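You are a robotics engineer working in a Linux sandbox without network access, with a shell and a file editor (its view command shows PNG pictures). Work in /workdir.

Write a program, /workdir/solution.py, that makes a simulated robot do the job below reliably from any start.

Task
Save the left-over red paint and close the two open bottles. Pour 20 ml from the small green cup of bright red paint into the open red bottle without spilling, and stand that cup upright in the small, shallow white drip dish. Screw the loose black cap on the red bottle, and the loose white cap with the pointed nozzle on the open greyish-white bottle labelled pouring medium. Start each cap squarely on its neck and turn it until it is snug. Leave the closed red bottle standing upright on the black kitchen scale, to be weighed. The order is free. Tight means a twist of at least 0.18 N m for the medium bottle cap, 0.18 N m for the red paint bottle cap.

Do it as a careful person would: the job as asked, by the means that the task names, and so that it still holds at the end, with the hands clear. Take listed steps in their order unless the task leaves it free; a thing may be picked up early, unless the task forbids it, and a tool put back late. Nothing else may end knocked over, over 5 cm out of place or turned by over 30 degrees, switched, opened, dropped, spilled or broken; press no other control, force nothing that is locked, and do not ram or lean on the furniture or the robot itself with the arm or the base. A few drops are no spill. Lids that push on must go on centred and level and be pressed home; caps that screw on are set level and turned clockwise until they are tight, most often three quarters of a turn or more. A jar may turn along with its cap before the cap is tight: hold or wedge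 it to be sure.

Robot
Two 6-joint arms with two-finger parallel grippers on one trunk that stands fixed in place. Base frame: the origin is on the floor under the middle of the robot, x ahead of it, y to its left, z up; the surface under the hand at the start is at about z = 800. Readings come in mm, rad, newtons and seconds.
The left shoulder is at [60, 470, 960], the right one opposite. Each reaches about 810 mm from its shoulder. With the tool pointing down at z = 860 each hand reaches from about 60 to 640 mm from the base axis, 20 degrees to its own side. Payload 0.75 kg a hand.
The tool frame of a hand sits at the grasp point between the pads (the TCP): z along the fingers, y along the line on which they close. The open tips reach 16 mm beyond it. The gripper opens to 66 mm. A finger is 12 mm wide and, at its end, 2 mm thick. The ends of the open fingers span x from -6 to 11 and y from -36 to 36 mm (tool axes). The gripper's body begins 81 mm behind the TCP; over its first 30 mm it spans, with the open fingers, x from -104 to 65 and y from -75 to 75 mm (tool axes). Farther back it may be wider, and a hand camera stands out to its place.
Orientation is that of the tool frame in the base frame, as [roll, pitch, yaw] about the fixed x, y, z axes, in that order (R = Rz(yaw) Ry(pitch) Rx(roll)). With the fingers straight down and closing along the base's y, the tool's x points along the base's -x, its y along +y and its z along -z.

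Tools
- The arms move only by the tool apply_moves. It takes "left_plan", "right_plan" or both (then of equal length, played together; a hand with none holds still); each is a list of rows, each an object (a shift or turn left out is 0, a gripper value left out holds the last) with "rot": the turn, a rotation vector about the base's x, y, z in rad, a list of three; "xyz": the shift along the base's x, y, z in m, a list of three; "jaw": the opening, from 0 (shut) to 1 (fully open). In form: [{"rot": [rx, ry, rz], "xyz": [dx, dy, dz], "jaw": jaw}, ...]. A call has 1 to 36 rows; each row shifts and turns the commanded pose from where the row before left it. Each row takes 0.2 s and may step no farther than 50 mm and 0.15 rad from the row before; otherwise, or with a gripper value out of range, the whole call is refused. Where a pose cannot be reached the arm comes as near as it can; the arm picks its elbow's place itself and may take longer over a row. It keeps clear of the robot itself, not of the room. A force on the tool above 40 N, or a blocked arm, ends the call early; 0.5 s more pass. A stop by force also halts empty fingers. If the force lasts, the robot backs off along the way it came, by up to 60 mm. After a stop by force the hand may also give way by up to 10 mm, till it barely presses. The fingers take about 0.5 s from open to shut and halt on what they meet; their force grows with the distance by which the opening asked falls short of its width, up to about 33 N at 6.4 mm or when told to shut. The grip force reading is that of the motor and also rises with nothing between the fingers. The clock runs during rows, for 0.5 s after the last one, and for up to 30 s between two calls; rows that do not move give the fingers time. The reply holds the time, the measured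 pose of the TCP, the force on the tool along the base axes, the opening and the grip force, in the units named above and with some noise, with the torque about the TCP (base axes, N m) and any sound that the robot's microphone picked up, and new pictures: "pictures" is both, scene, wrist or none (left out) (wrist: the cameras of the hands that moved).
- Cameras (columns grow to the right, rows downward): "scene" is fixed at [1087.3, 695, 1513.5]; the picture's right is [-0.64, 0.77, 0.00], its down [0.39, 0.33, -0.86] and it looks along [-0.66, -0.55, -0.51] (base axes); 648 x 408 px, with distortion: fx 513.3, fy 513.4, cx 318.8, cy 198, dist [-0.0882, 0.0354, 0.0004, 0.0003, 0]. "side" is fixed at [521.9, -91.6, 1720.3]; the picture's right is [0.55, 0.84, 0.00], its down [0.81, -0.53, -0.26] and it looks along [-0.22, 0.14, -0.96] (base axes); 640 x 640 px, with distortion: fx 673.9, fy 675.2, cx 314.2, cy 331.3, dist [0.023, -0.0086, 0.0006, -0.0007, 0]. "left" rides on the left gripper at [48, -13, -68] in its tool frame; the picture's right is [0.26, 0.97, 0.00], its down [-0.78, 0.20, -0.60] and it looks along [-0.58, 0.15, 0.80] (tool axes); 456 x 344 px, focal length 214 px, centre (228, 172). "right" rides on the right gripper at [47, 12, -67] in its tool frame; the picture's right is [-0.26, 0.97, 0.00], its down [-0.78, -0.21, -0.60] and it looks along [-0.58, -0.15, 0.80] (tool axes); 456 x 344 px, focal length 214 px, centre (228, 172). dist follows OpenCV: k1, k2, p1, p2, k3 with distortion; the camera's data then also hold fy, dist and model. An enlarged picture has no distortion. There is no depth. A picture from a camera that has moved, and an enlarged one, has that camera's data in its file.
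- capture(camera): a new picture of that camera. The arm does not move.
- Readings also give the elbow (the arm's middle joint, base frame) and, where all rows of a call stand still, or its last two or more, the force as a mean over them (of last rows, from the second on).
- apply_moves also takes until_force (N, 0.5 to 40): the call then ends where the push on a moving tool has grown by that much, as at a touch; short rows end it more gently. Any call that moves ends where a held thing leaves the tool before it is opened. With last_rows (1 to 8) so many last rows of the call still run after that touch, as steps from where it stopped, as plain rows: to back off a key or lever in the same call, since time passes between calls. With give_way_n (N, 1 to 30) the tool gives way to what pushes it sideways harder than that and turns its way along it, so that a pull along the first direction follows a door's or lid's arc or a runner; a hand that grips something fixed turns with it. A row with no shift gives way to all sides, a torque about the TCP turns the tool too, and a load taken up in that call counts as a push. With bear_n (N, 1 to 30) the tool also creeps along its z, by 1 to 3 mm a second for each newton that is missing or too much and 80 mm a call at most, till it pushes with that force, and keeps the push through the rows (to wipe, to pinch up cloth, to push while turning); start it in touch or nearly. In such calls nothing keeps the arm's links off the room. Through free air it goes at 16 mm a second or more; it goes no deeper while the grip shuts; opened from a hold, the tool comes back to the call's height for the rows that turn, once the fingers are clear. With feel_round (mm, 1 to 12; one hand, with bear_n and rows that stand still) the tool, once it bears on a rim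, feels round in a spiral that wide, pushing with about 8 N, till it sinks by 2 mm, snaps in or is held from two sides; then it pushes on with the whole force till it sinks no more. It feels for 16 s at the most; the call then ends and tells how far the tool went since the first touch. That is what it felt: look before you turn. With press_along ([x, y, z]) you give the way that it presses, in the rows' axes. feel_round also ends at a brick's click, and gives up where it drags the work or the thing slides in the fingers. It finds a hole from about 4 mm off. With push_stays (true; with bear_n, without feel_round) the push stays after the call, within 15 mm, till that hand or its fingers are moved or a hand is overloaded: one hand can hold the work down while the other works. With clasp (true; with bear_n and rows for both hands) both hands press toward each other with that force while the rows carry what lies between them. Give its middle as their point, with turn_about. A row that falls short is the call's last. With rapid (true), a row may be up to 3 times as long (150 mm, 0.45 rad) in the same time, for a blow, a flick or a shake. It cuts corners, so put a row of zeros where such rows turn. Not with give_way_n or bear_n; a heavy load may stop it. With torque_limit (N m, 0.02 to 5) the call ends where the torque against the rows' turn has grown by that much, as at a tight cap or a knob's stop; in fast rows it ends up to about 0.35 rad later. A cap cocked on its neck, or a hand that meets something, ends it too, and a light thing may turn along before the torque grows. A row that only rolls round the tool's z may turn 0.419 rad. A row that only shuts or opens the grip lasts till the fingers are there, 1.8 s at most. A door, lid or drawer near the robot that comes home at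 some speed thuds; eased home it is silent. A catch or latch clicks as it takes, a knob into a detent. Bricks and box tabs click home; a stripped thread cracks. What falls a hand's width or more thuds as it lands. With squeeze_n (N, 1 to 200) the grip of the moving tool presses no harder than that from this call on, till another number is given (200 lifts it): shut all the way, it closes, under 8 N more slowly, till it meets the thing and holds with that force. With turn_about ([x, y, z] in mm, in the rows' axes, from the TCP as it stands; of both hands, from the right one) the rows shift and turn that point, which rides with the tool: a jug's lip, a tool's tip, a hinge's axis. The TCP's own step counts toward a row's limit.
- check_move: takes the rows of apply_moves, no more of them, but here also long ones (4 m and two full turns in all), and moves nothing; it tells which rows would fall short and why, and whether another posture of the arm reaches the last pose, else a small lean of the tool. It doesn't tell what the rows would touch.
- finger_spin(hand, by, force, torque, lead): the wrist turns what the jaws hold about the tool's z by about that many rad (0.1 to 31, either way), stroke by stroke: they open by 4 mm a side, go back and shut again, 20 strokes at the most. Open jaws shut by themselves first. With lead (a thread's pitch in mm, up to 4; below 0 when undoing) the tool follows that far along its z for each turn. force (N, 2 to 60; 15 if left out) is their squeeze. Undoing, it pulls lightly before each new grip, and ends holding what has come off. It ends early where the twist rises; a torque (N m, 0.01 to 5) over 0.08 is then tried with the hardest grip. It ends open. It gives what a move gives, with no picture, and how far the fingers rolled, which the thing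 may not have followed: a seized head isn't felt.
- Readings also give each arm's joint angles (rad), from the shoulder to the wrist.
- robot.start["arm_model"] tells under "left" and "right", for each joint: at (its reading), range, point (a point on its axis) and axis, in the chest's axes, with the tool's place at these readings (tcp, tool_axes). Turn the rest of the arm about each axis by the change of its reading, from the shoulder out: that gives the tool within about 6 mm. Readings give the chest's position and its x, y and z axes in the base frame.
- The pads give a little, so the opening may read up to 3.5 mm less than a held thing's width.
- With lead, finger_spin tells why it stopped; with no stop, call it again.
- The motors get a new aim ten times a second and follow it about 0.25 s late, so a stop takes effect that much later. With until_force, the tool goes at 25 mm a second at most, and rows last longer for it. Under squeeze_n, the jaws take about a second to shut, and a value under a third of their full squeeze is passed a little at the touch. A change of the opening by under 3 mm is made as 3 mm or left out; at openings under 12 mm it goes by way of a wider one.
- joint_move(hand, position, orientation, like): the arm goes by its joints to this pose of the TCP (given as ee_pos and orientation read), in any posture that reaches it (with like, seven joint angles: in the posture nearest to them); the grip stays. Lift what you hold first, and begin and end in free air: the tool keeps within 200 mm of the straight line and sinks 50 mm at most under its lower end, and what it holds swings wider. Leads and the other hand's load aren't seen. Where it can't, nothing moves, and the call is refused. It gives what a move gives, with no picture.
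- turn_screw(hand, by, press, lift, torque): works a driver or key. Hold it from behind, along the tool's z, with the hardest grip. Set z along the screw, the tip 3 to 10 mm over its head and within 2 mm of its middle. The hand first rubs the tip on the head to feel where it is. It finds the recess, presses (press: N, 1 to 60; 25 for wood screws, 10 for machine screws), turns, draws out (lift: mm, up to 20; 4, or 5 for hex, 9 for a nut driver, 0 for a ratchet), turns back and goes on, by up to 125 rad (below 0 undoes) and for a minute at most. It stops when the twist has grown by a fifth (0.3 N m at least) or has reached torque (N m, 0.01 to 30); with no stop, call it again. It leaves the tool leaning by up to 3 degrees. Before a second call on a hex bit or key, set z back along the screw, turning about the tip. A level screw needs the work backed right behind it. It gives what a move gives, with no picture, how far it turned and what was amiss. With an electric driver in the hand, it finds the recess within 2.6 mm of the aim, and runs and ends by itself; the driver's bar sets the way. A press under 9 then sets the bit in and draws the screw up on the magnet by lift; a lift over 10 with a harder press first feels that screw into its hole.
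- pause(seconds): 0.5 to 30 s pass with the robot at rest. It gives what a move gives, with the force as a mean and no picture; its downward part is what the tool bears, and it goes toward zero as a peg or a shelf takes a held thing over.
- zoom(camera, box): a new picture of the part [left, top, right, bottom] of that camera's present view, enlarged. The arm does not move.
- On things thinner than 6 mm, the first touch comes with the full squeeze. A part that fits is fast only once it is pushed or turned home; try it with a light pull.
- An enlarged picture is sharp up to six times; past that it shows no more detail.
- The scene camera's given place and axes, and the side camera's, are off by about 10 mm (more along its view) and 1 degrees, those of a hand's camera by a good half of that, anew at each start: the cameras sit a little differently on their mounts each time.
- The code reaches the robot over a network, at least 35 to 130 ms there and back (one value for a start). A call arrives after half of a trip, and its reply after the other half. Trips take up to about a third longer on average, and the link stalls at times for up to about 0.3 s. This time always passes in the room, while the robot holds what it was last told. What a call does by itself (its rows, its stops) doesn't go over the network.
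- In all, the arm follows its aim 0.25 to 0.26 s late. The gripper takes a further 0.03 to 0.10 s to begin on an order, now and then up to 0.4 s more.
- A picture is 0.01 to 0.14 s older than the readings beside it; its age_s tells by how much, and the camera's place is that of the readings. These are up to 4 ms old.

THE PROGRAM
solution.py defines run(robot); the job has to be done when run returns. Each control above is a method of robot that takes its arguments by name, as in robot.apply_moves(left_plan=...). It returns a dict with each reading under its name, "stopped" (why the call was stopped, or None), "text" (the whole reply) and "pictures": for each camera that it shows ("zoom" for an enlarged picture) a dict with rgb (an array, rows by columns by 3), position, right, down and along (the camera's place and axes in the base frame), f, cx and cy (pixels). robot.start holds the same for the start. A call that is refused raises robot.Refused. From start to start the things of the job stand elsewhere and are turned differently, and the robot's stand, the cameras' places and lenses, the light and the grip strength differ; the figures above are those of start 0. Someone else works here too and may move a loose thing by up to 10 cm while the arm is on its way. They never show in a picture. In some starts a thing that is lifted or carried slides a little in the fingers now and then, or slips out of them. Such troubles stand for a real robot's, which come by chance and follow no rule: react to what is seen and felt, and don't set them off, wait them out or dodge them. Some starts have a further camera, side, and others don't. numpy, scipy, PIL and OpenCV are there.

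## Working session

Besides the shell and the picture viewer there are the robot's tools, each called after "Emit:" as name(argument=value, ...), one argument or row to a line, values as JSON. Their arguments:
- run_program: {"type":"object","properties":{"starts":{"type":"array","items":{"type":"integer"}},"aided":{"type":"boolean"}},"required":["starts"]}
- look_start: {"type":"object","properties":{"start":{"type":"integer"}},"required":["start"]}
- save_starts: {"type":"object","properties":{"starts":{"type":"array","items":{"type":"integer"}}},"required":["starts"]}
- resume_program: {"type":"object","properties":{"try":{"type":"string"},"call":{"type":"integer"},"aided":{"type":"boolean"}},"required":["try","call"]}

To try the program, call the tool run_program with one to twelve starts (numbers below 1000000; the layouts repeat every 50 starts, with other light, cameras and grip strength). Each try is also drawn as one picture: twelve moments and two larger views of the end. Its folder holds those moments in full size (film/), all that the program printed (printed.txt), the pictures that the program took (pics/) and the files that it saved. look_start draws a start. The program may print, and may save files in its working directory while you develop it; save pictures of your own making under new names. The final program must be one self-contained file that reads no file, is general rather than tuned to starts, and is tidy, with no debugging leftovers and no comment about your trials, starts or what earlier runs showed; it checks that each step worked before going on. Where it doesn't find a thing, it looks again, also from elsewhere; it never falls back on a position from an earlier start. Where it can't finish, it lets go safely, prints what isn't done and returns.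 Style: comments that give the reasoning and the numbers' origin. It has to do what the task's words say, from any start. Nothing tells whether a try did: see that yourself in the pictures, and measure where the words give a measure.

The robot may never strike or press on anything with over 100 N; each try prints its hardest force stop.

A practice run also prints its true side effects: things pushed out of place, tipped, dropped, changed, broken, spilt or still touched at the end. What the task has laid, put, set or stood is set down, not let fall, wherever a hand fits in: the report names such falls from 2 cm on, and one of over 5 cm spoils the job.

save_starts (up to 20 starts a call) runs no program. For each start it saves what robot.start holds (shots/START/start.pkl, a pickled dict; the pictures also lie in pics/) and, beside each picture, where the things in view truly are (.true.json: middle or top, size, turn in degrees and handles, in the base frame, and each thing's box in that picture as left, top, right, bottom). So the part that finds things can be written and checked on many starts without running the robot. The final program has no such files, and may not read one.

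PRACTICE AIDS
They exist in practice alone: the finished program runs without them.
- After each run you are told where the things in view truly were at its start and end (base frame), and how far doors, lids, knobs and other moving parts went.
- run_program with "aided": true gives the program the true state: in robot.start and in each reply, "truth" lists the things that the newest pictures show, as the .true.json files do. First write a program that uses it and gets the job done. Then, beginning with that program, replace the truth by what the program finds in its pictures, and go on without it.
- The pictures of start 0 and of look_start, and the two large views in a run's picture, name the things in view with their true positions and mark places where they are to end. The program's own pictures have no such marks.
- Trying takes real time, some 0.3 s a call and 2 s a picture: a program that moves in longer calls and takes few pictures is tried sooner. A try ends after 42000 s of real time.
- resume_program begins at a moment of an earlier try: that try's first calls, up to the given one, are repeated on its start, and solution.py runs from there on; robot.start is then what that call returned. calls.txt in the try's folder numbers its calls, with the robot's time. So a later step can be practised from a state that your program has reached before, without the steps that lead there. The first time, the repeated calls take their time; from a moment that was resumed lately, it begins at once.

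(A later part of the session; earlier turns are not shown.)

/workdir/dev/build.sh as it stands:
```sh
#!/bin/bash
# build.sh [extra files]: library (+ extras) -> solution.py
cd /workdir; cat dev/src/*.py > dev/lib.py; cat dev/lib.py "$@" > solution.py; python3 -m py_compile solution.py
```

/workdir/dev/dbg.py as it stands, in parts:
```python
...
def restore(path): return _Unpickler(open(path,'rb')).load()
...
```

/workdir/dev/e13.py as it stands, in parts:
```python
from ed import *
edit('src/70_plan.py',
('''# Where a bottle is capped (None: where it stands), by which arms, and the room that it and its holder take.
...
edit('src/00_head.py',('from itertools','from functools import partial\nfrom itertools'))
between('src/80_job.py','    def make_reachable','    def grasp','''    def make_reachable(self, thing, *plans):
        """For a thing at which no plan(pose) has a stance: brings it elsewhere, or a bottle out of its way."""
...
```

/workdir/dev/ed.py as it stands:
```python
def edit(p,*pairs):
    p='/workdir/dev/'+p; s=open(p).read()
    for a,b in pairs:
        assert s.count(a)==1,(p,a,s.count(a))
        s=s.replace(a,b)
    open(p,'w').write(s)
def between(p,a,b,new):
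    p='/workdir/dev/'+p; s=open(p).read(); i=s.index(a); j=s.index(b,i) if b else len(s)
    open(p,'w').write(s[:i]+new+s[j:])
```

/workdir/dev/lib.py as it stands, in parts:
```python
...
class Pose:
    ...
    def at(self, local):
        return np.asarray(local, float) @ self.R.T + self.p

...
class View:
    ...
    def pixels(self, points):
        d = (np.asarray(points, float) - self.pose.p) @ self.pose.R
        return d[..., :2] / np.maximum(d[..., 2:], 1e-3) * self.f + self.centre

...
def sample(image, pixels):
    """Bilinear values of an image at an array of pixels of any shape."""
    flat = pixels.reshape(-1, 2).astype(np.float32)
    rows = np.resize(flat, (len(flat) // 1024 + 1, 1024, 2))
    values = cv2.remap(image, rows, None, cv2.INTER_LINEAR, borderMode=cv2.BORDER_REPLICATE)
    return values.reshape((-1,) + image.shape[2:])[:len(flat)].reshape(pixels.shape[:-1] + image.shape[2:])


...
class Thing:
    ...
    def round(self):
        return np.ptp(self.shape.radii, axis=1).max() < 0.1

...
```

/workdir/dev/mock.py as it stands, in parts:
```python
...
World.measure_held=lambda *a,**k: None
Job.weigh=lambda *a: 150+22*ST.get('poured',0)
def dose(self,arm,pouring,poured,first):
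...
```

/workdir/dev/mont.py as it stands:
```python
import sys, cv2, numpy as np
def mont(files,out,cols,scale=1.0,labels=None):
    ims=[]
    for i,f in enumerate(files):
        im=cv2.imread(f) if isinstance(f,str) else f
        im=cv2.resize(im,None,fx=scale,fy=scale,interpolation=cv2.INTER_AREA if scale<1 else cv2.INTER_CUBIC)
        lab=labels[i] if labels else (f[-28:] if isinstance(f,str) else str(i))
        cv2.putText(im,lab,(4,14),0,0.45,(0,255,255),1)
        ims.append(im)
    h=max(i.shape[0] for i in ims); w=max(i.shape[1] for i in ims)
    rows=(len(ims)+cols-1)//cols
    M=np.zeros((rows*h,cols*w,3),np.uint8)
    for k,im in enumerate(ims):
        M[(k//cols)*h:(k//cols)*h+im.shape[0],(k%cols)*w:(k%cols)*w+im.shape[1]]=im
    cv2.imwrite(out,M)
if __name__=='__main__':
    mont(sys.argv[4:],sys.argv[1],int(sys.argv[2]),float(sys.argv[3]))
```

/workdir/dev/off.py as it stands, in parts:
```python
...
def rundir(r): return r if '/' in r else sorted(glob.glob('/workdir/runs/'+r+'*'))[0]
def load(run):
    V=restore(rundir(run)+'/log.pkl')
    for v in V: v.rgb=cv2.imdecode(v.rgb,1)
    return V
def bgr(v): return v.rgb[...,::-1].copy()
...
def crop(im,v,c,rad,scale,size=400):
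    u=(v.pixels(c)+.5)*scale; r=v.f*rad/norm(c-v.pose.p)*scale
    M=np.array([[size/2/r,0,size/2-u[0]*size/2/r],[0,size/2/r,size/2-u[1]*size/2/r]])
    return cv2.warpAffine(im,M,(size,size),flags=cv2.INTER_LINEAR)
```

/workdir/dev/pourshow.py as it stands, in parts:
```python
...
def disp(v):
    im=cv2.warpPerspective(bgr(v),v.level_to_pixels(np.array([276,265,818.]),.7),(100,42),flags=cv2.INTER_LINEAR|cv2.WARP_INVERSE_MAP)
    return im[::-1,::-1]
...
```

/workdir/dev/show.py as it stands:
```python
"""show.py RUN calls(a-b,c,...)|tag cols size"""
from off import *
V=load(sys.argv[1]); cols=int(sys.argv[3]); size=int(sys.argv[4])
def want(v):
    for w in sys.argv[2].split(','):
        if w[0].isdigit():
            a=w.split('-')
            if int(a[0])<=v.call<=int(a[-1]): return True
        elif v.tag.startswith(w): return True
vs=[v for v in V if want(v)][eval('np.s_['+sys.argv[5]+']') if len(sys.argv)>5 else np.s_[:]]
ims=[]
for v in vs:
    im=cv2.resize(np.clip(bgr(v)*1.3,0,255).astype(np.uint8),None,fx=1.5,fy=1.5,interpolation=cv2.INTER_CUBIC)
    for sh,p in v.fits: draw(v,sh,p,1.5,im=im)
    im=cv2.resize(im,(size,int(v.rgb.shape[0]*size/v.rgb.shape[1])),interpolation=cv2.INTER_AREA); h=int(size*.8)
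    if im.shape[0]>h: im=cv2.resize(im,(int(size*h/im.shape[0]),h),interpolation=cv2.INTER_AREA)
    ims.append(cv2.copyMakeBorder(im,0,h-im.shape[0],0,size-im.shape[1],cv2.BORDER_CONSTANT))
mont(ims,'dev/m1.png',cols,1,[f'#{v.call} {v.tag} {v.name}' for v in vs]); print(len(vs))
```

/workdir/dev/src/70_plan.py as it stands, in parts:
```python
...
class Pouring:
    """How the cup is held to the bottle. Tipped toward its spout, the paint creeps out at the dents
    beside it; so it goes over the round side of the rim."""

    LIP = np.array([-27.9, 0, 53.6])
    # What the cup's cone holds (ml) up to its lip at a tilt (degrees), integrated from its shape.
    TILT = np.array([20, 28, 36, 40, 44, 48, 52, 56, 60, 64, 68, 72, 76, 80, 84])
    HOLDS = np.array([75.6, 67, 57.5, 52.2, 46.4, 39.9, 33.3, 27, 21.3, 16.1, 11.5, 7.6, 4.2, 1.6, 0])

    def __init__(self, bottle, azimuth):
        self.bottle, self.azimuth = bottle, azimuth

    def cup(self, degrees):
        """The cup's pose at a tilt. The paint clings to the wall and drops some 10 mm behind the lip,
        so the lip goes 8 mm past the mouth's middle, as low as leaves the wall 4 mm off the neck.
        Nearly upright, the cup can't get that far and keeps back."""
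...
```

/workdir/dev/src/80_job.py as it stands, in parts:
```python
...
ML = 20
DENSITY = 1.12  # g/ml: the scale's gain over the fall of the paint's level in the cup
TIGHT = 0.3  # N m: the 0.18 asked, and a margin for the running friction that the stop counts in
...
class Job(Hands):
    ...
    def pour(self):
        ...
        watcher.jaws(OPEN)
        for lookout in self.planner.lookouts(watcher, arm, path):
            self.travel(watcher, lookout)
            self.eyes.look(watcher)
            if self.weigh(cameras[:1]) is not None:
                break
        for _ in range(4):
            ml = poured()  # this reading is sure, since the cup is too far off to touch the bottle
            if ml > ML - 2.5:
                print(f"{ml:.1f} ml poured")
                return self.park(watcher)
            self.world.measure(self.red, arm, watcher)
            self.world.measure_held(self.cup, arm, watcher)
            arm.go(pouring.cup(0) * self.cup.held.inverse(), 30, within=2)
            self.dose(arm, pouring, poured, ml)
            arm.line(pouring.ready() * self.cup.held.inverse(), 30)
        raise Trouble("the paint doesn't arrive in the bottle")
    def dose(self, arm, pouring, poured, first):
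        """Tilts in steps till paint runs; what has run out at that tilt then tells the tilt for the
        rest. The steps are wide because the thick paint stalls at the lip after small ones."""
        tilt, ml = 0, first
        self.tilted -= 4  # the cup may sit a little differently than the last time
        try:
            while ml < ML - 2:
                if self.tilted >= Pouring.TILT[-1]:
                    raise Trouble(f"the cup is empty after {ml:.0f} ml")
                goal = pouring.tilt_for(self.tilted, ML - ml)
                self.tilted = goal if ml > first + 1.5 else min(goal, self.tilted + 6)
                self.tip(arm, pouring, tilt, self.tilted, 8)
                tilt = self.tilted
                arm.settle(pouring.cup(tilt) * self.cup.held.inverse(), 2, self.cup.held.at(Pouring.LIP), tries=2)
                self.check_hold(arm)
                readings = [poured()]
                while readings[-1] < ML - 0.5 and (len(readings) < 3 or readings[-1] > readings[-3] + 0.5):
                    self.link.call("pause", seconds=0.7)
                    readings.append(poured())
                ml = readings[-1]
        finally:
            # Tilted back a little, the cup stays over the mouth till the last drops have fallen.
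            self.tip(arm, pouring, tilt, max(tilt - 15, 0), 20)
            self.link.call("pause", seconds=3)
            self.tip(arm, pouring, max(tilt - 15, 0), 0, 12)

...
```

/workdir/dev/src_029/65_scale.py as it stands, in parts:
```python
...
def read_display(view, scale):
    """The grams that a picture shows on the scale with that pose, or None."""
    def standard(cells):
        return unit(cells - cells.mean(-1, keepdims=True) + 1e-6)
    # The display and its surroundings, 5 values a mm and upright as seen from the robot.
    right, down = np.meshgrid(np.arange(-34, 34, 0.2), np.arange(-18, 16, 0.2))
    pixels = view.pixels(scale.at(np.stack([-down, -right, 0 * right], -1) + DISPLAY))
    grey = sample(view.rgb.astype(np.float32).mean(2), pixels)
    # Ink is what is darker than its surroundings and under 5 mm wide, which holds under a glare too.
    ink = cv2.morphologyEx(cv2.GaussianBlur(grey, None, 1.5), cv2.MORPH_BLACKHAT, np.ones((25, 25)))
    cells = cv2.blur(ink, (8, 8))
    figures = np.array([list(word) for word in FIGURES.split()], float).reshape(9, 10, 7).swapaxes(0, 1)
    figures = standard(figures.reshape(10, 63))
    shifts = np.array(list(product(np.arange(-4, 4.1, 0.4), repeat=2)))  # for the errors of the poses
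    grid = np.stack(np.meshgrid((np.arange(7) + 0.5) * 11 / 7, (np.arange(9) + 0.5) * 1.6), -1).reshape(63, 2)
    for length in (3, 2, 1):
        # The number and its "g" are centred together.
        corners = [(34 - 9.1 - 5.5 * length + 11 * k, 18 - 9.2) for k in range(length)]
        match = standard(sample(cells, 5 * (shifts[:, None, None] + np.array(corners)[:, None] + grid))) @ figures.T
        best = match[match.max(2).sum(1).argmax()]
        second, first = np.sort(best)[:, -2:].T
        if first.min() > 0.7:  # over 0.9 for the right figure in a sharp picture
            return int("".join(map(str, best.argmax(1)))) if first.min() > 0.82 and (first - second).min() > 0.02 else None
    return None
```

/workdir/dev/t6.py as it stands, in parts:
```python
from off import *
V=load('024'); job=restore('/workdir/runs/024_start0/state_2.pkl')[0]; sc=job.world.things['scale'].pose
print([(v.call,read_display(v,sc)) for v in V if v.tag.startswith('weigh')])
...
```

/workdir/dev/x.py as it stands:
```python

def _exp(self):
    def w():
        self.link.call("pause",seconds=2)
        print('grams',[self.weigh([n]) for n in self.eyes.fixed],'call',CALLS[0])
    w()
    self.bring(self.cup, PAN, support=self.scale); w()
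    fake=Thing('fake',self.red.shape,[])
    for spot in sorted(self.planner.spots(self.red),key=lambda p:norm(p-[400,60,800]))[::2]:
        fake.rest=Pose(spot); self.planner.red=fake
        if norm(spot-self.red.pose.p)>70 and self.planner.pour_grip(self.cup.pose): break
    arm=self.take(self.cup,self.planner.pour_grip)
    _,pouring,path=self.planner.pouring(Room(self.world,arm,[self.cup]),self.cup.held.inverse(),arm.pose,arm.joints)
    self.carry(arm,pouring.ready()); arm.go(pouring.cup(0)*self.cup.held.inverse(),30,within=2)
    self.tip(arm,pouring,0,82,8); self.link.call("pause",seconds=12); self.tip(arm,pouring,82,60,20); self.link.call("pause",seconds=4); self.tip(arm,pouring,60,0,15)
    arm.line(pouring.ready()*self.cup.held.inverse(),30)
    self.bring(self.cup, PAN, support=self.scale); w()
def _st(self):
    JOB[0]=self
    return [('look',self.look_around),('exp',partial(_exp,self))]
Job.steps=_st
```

View /workdir/runs/031_start0/film.png

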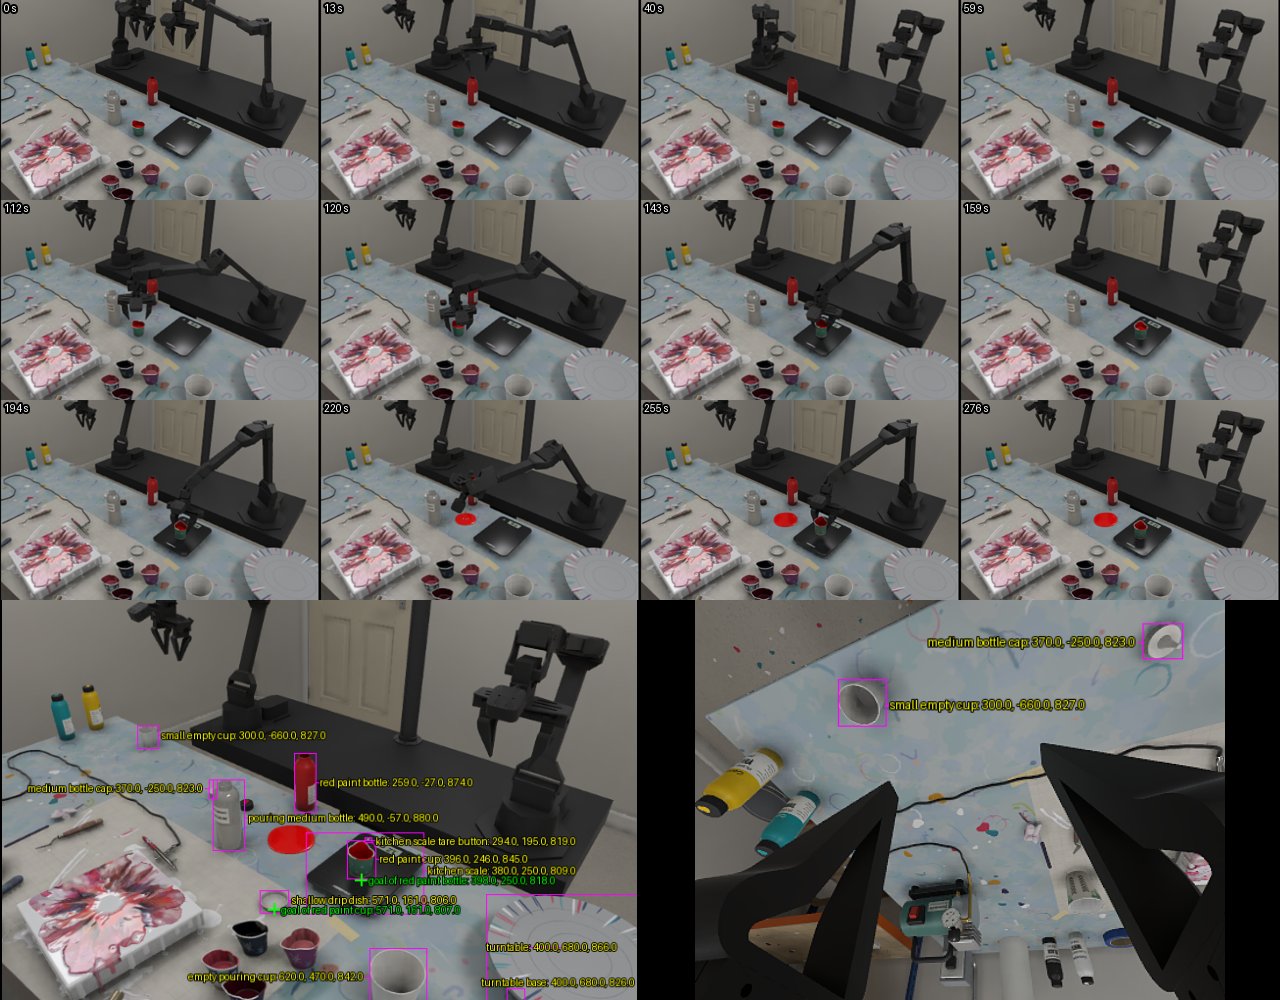

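```bash
cd /workdir; for r in runs/028* runs/029*; do echo $r; grep -E "tip:|weigh" $r/notes.txt | awk '{if ($3=="weigh:") printf "%s ",$4; else printf "[%s] ",$6}'; echo; done; python3 dev/show.py 031_start0 measure:cup 4 480
```

```text
runs/028_start0
149 149 149 [24.0] 149 149 149 [30.0] 149 149 149 [36.0] 149 149 149 [42.0] 149 149 149 [48.0] 149 149 149 [54.0] 150 154 156 157 157 158 158 158 [62.4] 163 168 170 171 [47.4] [0.0] 172 
runs/028_start7
149 149 149 [24.0] 149 149 149 [30.0] 149 149 149 [36.0] 149 149 149 [42.0] 149 149 149 [48.0] 149 149 149 [54.0] 149 151 153 154 154 155 155 155 [arm] [arm] 155 155 155 [24.0] 155 155 155 [30.0] 155 155 155 [36.0] 155 155 155 [42.0] 155 155 155 [48.0] 155 155 155 [54.0] 155 155 156 156 157 157 157 [63.1] 168 169 170 171 [48.1] [0.0] 172 
runs/029_start60
149 149 149 [24.0] 149 149 149 [30.0] 149 149 149 [36.0] 149 149 149 [42.0] 149 149 149 [48.0] 149 149 149 [54.0] 149 156 158 159 158 [62.4] 163 167 169 170 171 [47.4] [0.0] 172 
runs/029_start61
149 149 149 [24.0] 149 149 149 [30.0] 149 149 149 [36.0] 149 149 149 [42.0] 149 149 149 [48.0] 149 149 149 [54.0] 149 151 152 153 153 154 154 154 [65.3] 163 168 170 171 [50.3] [0.0] 172 
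runs/029_start62
149 149 149 [24.0] 149 149 149 [30.0] 149 149 149 [36.0] 149 149 149 [42.0] 149 149 149 [48.0] 149 149 149 [54.0] 150 153 154 155 156 156 157 157 157 [63.1] 163 168 170 171 [48.1] [0.0] 172 
runs/029_start63
149 149 149 [24.0] 150 149 149 [30.0] 149 149 149 [36.0] 149 149 149 [42.0] 149 149 149 [48.0] 149 149 149 [54.0] 150 153 155 156 157 157 157 [63.1] 163 168 170 172 [48.1] [0.0] 172 
runs/029_start64
149 149 149 [24.0] 149 149 149 [30.0] 149 149 149 [36.0] 149 149 149 [42.0] 149 149 149 [48.0] 149 149 149 [54.0] 151 155 157 159 160 160 160 [61.0] 167 169 169 170 170 170 [46.0] [0.0] 171 
runs/029_start65
149 149 149 [24.0] 149 149 149 [30.0] 149 149 149 [36.0] 149 149 149 [42.0] 149 149 149 [48.0] 149 149 149 [54.0] 151 152 153 153 153 [66.1] 164 169 171 [51.1] [0.0] 172 
10
```

View /workdir/dev/m1.png

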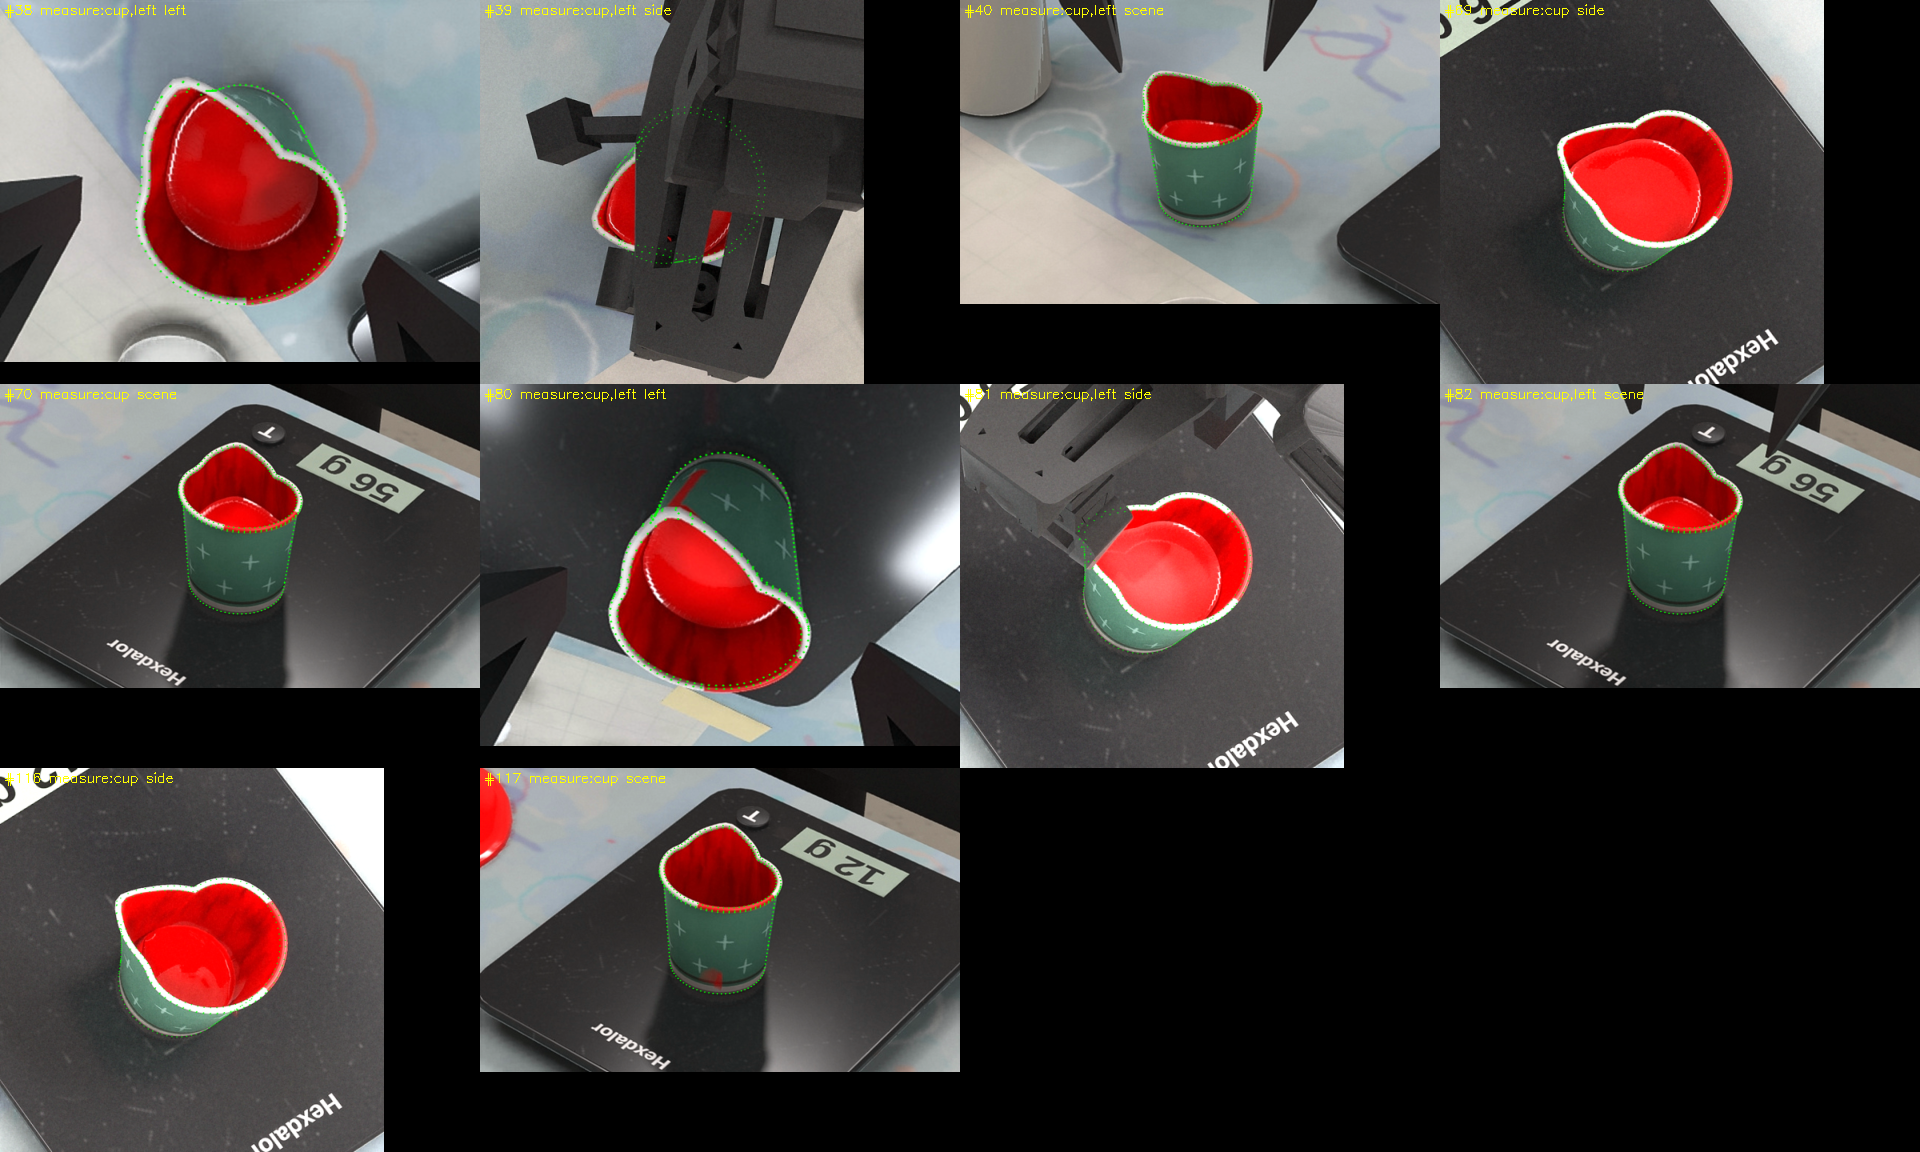

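```bash
cd /workdir/dev; cat > lv.py <<'EOF'
from off import *
V={v.call:v for v in load(sys.argv[1])}
ims=[]
for c,zs in eval(sys.argv[2]):
    v=V[c]; sh,p=v.fits[0]; S=3
    im=cv2.resize(bgr(v),None,fx=S,fy=S,interpolation=cv2.INTER_CUBIC)
    for z,col in zip(zs,[(255,255,0),(0,255,0),(255,0,0),(255,255,255)]):
        r=np.array([np.interp(z,sh.heights,sh.radii[:,k]) for k in range(72)])
        for u in (v.pixels(p.at(np.c_[r*np.cos(sh.ANGLES),r*np.sin(sh.ANGLES),0*r+z]))+.5)*S-.5: cv2.circle(im,(int(u[0]*16),int(u[1]*16)),30,col,-1,cv2.LINE_AA,4)
    ims.append(crop(im,v,p.at([0,0,35]),38,S,640))
mont(ims,'dev/m1.png',3,1)
z=np.arange(0,52,.1); A=np.array([np.pi*np.mean([np.interp(h,sh.heights,sh.radii[:,k])**2 for k in range(72)]) for h in z])
print({h:round(A[z<h].sum()*.1/1000,1) for h in range(2,36,2)})
EOF
cd /workdir; python3 dev/lv.py 031_start0 '[(38,[24,28,32]),(69,[24,28,32]),(70,[24,28,32]),(80,[24,28,32]),(116,[4,8,12]),(117,[4,8,12])]'
```

```text
{2: np.float64(3.1), 4: np.float64(6.2), 6: np.float64(9.4), 8: np.float64(12.7), 10: np.float64(16.0), 12: np.float64(19.3), 14: np.float64(22.7), 16: np.float64(26.1), 18: np.float64(29.6), 20: np.float64(33.2), 22: np.float64(36.7), 24: np.float64(40.4), 26: np.float64(44.1), 28: np.float64(47.8), 30: np.float64(51.6), 32: np.float64(55.5), 34: np.float64(59.4)}
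```

View /workdir/dev/m1.png

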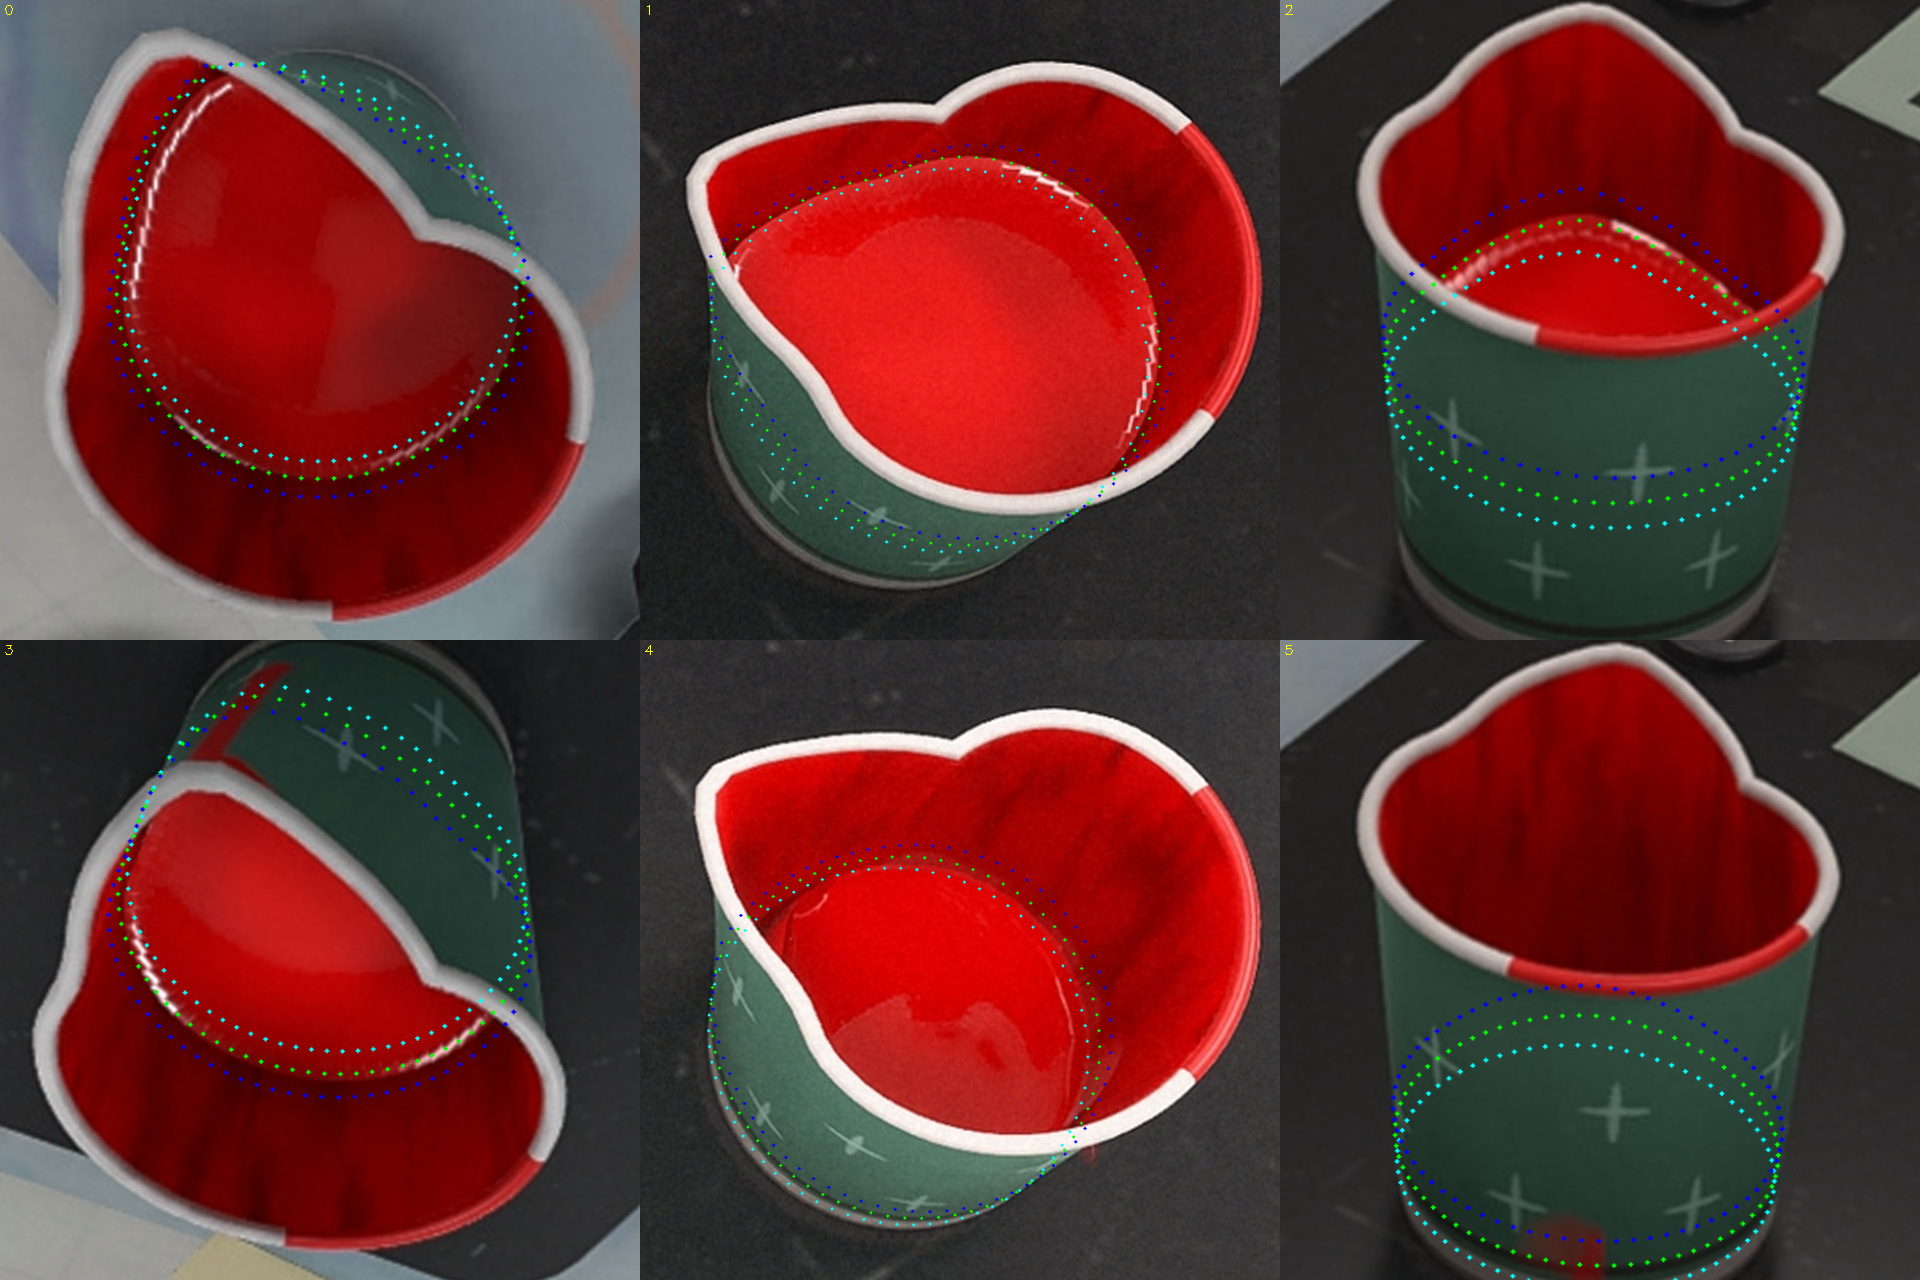

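```bash
cd /workdir/dev; sed -i 's/self.tip(arm,pouring,0,82,8); self.link.call("pause",seconds=12); self.tip(arm,pouring,82,60,20); self.link.call("pause",seconds=4); self.tip(arm,pouring,60,0,15)/self.tip(arm,pouring,0,54,8); self.link.call("pause",seconds=10); self.tip(arm,pouring,54,39,20); self.link.call("pause",seconds=4); self.tip(arm,pouring,39,0,15)/' x.py; ./build.sh dev/dbg.py dev/x.py; grep -c "0,54,8" x.py
```

```text
1
```

Emit:
run_program(
  starts=[0,64],
  aided=true,
)

```text
start 0: the program ran to its end; ended at 271 s after 123 calls; force stops 0; side effects: spilled 6 ml or g; something was spilt; picture: runs/032_start0/film.png
truly, at the start (base frame, mm): red paint cup middle [486.0, 87.0, 827.0], turned -118.0 degrees; red paint bottle middle [259.0, -27.0, 874.0], turned -72.0 degrees; shallow drip dish middle [571.0, 161.0, 806.0], turned 22.0 degrees; pouring medium bottle middle [490.0, -57.0, 880.0], turned 80.0 degrees; kitchen scale pan top [398.0, 250.0, 818.0], turned -90.0 degrees; kitchen scale tare button middle [294.0, 195.0, 819.0], slid to -0.0 (shut 0.0, open 2.0); red paint bottle cap middle [360.0, -140.0, 808.0], turned -90.0 degrees; kitchen scale middle [380.0, 250.0, 809.0], turned -90.0 degrees; medium bottle cap middle [370.0, -250.0, 823.0], turned -90.0 degrees
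truly, at the end (base frame, mm): red paint cup middle [397.0, 248.0, 845.0], turned 177.0 degrees; red paint bottle middle [259.0, -27.0, 874.0], turned -72.0 degrees; shallow drip dish middle [571.0, 161.0, 806.0], turned 22.0 degrees; pouring medium bottle middle [490.0, -57.0, 880.0], turned 80.0 degrees; kitchen scale pan top [398.0, 250.0, 818.0], turned -90.0 degrees; turntable middle [400.0, 680.0, 866.0], turned to -0.0 degrees (shut 0.0, open 360.0); small empty cup middle [300.0, -660.0, 827.0], turned -90.0 degrees; turntable base middle [400.0, 680.0, 826.0], turned -90.0 degrees; kitchen scale middle [380.0, 250.0, 809.0], turned -90.0 degrees; medium bottle cap middle [370.0, -250.0, 823.0], turned -90.0 degrees; kitchen scale tare button middle [294.0, 195.0, 819.0], slid to -0.0 (shut 0.0, open 2.0); empty pouring cup middle [620.0, 470.0, 842.0], turned -90.0 degrees
truly, parts that move: kitchen scale tare button slides from 0 (shut) to 2 (open) mm: -0 at the start, -0 to -0 on the way, -0 at the end; turntable turns from 0 (shut) to 360 (open) degrees: -0 at the start, -0 to -0 on the way, -0 at the end; airbrush trigger slides from 0 (shut) to 4 (open) mm: -0 at the start, -0 to -0 on the way, -0 at the end
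grams [0, 0] call 32
grams [None, None] call 70
grams [None, 47] call 123
time 270.8 calls 123 pics 51 cpu 80

start 64: the program ran to its end; ended at 268 s after 124 calls; force stops 0; side effects: spilled 8 ml or g; something was spilt; picture: runs/032_start64/film.png
truly, at the start (base frame, mm): red paint cup middle [348.0, 71.0, 827.0], turned 18.0 degrees; red paint bottle middle [416.0, -61.0, 874.0], turned -140.0 degrees; shallow drip dish middle [468.0, 107.0, 806.0], turned 28.0 degrees; pouring medium bottle middle [484.0, -200.0, 880.0], turned 36.0 degrees; kitchen scale pan top [398.0, 250.0, 818.0], turned -90.0 degrees; medium bottle cap middle [370.0, -250.0, 823.0], turned -90.0 degrees; red paint bottle cap middle [360.0, -140.0, 808.0], turned -90.0 degrees; kitchen scale tare button middle [294.0, 195.0, 819.0], slid to -0.0 (shut 0.0, open 2.0); kitchen scale middle [380.0, 250.0, 809.0], turned -90.0 degrees
truly, at the end (base frame, mm): red paint cup middle [400.0, 251.0, 845.0], turned 21.0 degrees; red paint bottle middle [416.0, -61.0, 874.0], turned -140.0 degrees; shallow drip dish middle [468.0, 107.0, 806.0], turned 28.0 degrees; pouring medium bottle middle [484.0, -200.0, 880.0], turned 36.0 degrees; turntable middle [400.0, 680.0, 866.0], turned to -0.0 degrees (shut 0.0, open 360.0); small empty cup middle [300.0, -660.0, 827.0], turned -90.0 degrees; kitchen scale middle [380.0, 250.0, 809.0], turned -90.0 degrees; turntable base middle [400.0, 680.0, 826.0], turned -90.0 degrees; medium bottle cap middle [370.0, -250.0, 823.0], turned -90.0 degrees; kitchen scale tare button middle [294.0, 195.0, 819.0], slid to -0.0 (shut 0.0, open 2.0); empty pouring cup middle [620.0, 470.0, 842.0], turned -90.0 degrees
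truly, parts that move: kitchen scale tare button slides from 0 (shut) to 2 (open) mm: -0 at the start, -0 to -0 on the way, -0 at the end; turntable turns from 0 (shut) to 360 (open) degrees: -0 at the start, -0 to -0 on the way, -0 at the end; airbrush trigger slides from 0 (shut) to 4 (open) mm: -0 at the start, -0 to -0 on the way, -0 at the end
grams [0, 0] call 32
grams [56, 56] call 72
grams [46, 46] call 124
time 267.5 calls 124 pics 51 cpu 75
```

```bash
cd /workdir/dev; python3 - <<'EOF'
from ed import *
edit('src/80_job.py',
("DENSITY = 1.12  # g/ml: the scale's gain over the fall of the paint's level in the cup","DENSITY = 1.33  # g/ml, from weighing known volumes of this paint on the scale"),
("            if ml > ML - 2.5:","            if ml > ML - 2:"),
("            while ml < ML - 2:","            while ml < ML - 1.5:"))
edit('src/70_plan.py',
("    # What the cup's cone holds (ml) up to its lip at a tilt (degrees), integrated from its shape.","    # What the cup holds (ml) up to its lip at a tilt (degrees): its cone's volume, less 13 % for the wall."),
("    HOLDS = np.array([75.6, 67, 57.5, 52.2, 46.4, 39.9, 33.3, 27, 21.3, 16.1, 11.5, 7.6, 4.2, 1.6, 0])","    HOLDS = 0.87 * np.array([75.6, 67, 57.5, 52.2, 46.4, 39.9, 33.3, 27, 21.3, 16.1, 11.5, 7.6, 4.2, 1.6, 0])"))
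edit('mock.py',("150+22*ST","150+27*ST"))
EOF
./build.sh dev/dbg.py; cd ..; python3 dev/show.py 032_start0 weigh 3 480; ls -la dev/disp.pkl; ls dev/*.py
```

```text
6
-rw-r--r-- 1 agent agent 27995733 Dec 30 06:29 dev/disp.pkl
dev/an1.py
dev/an2.py
dev/base0.py
dev/dbg.py
dev/e1.py
dev/e10.py
dev/e11.py
dev/e12.py
dev/e13.py
dev/e2.py
dev/e3.py
dev/e4.py
dev/e5.py
dev/e6.py
dev/e7.py
dev/e8.py
dev/e9.py
dev/ed.py
dev/fing.py
dev/lag.py
dev/layouts.py
dev/lib.py
dev/lib_v1.py
dev/loc0.py
dev/loc1.py
dev/lv.py
dev/mock.py
dev/mock_extra.py
dev/mont.py
dev/mv.py
dev/mv2.py
dev/off.py
dev/pourshow.py
dev/show.py
dev/survey.py
dev/t.py
dev/t2.py
dev/t3.py
dev/t4.py
dev/t5.py
dev/t6.py
dev/t7.py
dev/tfind.py
dev/x.py
dev/x0.py
```

View /workdir/dev/m1.png

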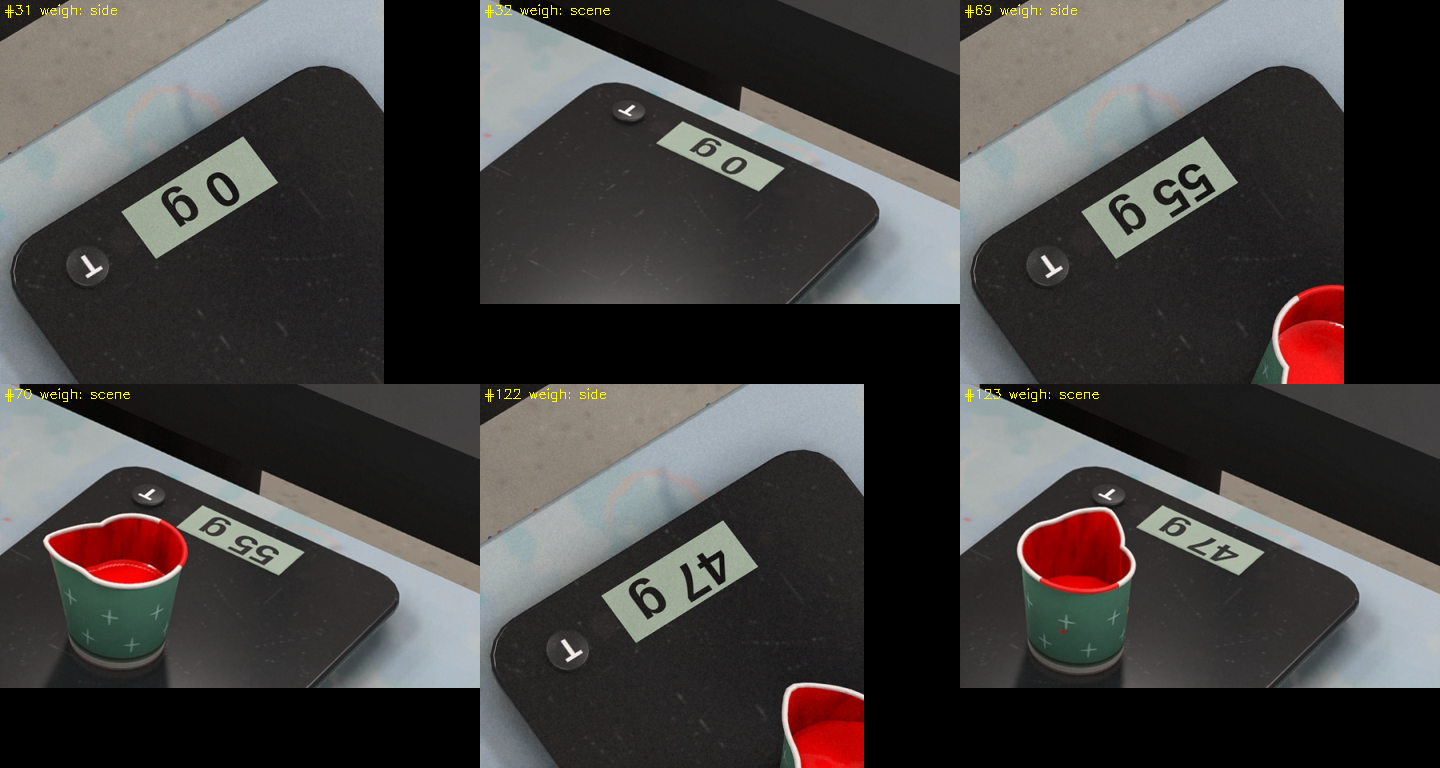

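```bash
cd /workdir/dev; python3 - <<'EOF'
from ed import *
between('src/65_scale.py','    for length in (3, 2, 1):',None,'''    corners = np.array([(8.4 + 11 * k, 8.8) for k in range(3)])  # the number and its "g" are centred together
    match = standard(sample(cells, 5 * (shifts[:, None, None] + corners[:, None] + grid))) @ figures.T
    best = match[match.max(2).sum(1).argmax()]
    second, first = np.sort(best)[:, -2:].T
    if first.min() < 0.82 or (first - second).min() < 0.02:  # the right figure scores over 0.9 in a sharp picture
        return None
    return int(best.argmax(1) @ [100, 10, 1])
''')
edit('src/65_scale.py',('''    """The grams that a picture shows on the scale with that pose, or None."""''','''    """The grams that a picture shows on the scale with that pose, or None. With the bottle on it they
    have three figures; asking for all three keeps a partly hidden number from being misread."""'''))
EOF
./build.sh dev/dbg.py; cat > t8.py <<'EOF'
from off import *
import inspect
src=inspect.getsource(lib.read_display).replace("    if first.min() < 0.82","    INFO[:]=[first.min(),(first-second).min(),shifts[match.max(2).sum(1).argmax()]]\n    if first.min() < 0.82"); INFO=[]; exec(src)
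for r in sys.argv[1:]:
    V=load(r); job=restore(rundir(r)+'/state_2.pkl')[0]
    out=[]
    for v in V:
        if v.tag.startswith('weigh'):
            g=read_display(v,job.scale.pose); out.append((g,*INFO))
    print(r,'min score %.2f min margin %.3f'%(min(o[1] for o in out),min(o[2] for o in out)),out[0][3],sorted({o[0] or 0 for o in out}))
EOF
python3 t8.py 028_start0 028_start7 029_start60 029_start61 029_start63 029_start64 029_start65; python3 - <<'EOF'
import sys; sys.path.insert(0,'/workdir/dev')
from off import *
import __main__
D=restore('/workdir/dev/disp.pkl'); print(type(D),len(D),type(D[0]), D[0] if not hasattr(D[0],'shape') else D[0].shape)
EOF
```

```text
028_start0 min score 0.95 min margin 0.179 [-1.2 -1.6] [149, 150, 154, 156, 157, 158, 163, 168, 170, 171, 172]
028_start7 min score 0.95 min margin 0.178 [-0.8 -2. ] [149, 151, 153, 154, 155, 156, 157, 168, 169, 170, 171, 172]
029_start60 min score 0.95 min margin 0.186 [-2.  -3.2] [149, 156, 158, 159, 163, 167, 169, 170, 171, 172]
029_start61 min score 0.95 min margin 0.189 [-1.2 -1.6] [149, 151, 152, 153, 154, 163, 168, 170, 171, 172]
029_start63 min score 0.95 min margin 0.181 [-0.4 -2. ] [149, 150, 153, 155, 156, 157, 163, 168, 170, 172]
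029_start64 min score 0.96 min margin 0.187 [-0.8 -2.4] [149, 151, 155, 157, 159, 160, 167, 169, 170, 171]
029_start65 min score 0.95 min margin 0.195 [-1.6 -2.8] [149, 151, 152, 153, 164, 169, 171, 172]
<class 'list'> 106 <class 'tuple'> ('012_start3', 'scene', ((194.87692260742188, 113.01991271972656), (121.45751953125, 302.26214599609375), 89.72321319580078), array([[[32, 32, 32],
        [33, 31, 32],
        [33, 31, 32],
        ...,
        [32, 31, 30],
        [32, 31, 31],
        [32, 31, 31]],

       [[33, 32, 32],
        [33, 32, 32],
        [34, 32, 33],
        ...,
        [32, 31, 30],
        [32, 31, 31],
        [31, 31, 30]],

       [[33, 32, 32],
        [33, 32, 32],
        [33, 32, 32],
        ...,
        [31, 31, 31],
        [31, 31, 31],
        [31, 30, 30]],

       ...,

       [[33, 32, 32],
        [33, 32, 32],
        [33, 32, 32],
        ...,
        [31, 30, 30],
        [30, 30, 29],
        [30, 30, 29]],

       [[32, 31, 31],
        [32, 31, 31],
        [32, 31, 31],
        ...,
        [30, 29, 29],
        [30, 29, 29],
        [30, 30, 29]],

       [[32, 31, 31],
        [32, 31, 31],
        [31, 31, 31],
        ...,
        [30, 28, 29],
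        [30, 29, 29],
        [31, 29, 29]]], shape=(220, 400, 3), dtype=uint8))
```

```bash
cd /workdir/dev; python3 - <<'EOF'
from ed import *
edit('src/65_scale.py',("np.arange(-4, 4.1, 0.4)","np.arange(-4.8, 5, 0.4)"),("(8.4 + 11 * k, 8.8)","(7.4 + 11 * k, 6.8)"))
EOF
./build.sh dev/dbg.py; python3 t8.py 029_start60 029_start64 029_start65
```

```text
029_start60 min score 0.96 min margin 0.195 [-0.8 -1.2] [149, 156, 158, 159, 163, 167, 169, 170, 171, 172]
029_start64 min score 0.94 min margin 0.195 [0. 0.] [149, 151, 155, 157, 159, 160, 167, 169, 170, 171]
029_start65 min score 0.95 min margin 0.192 [-0.4 -0.8] [149, 151, 152, 153, 164, 169, 171, 172]
```

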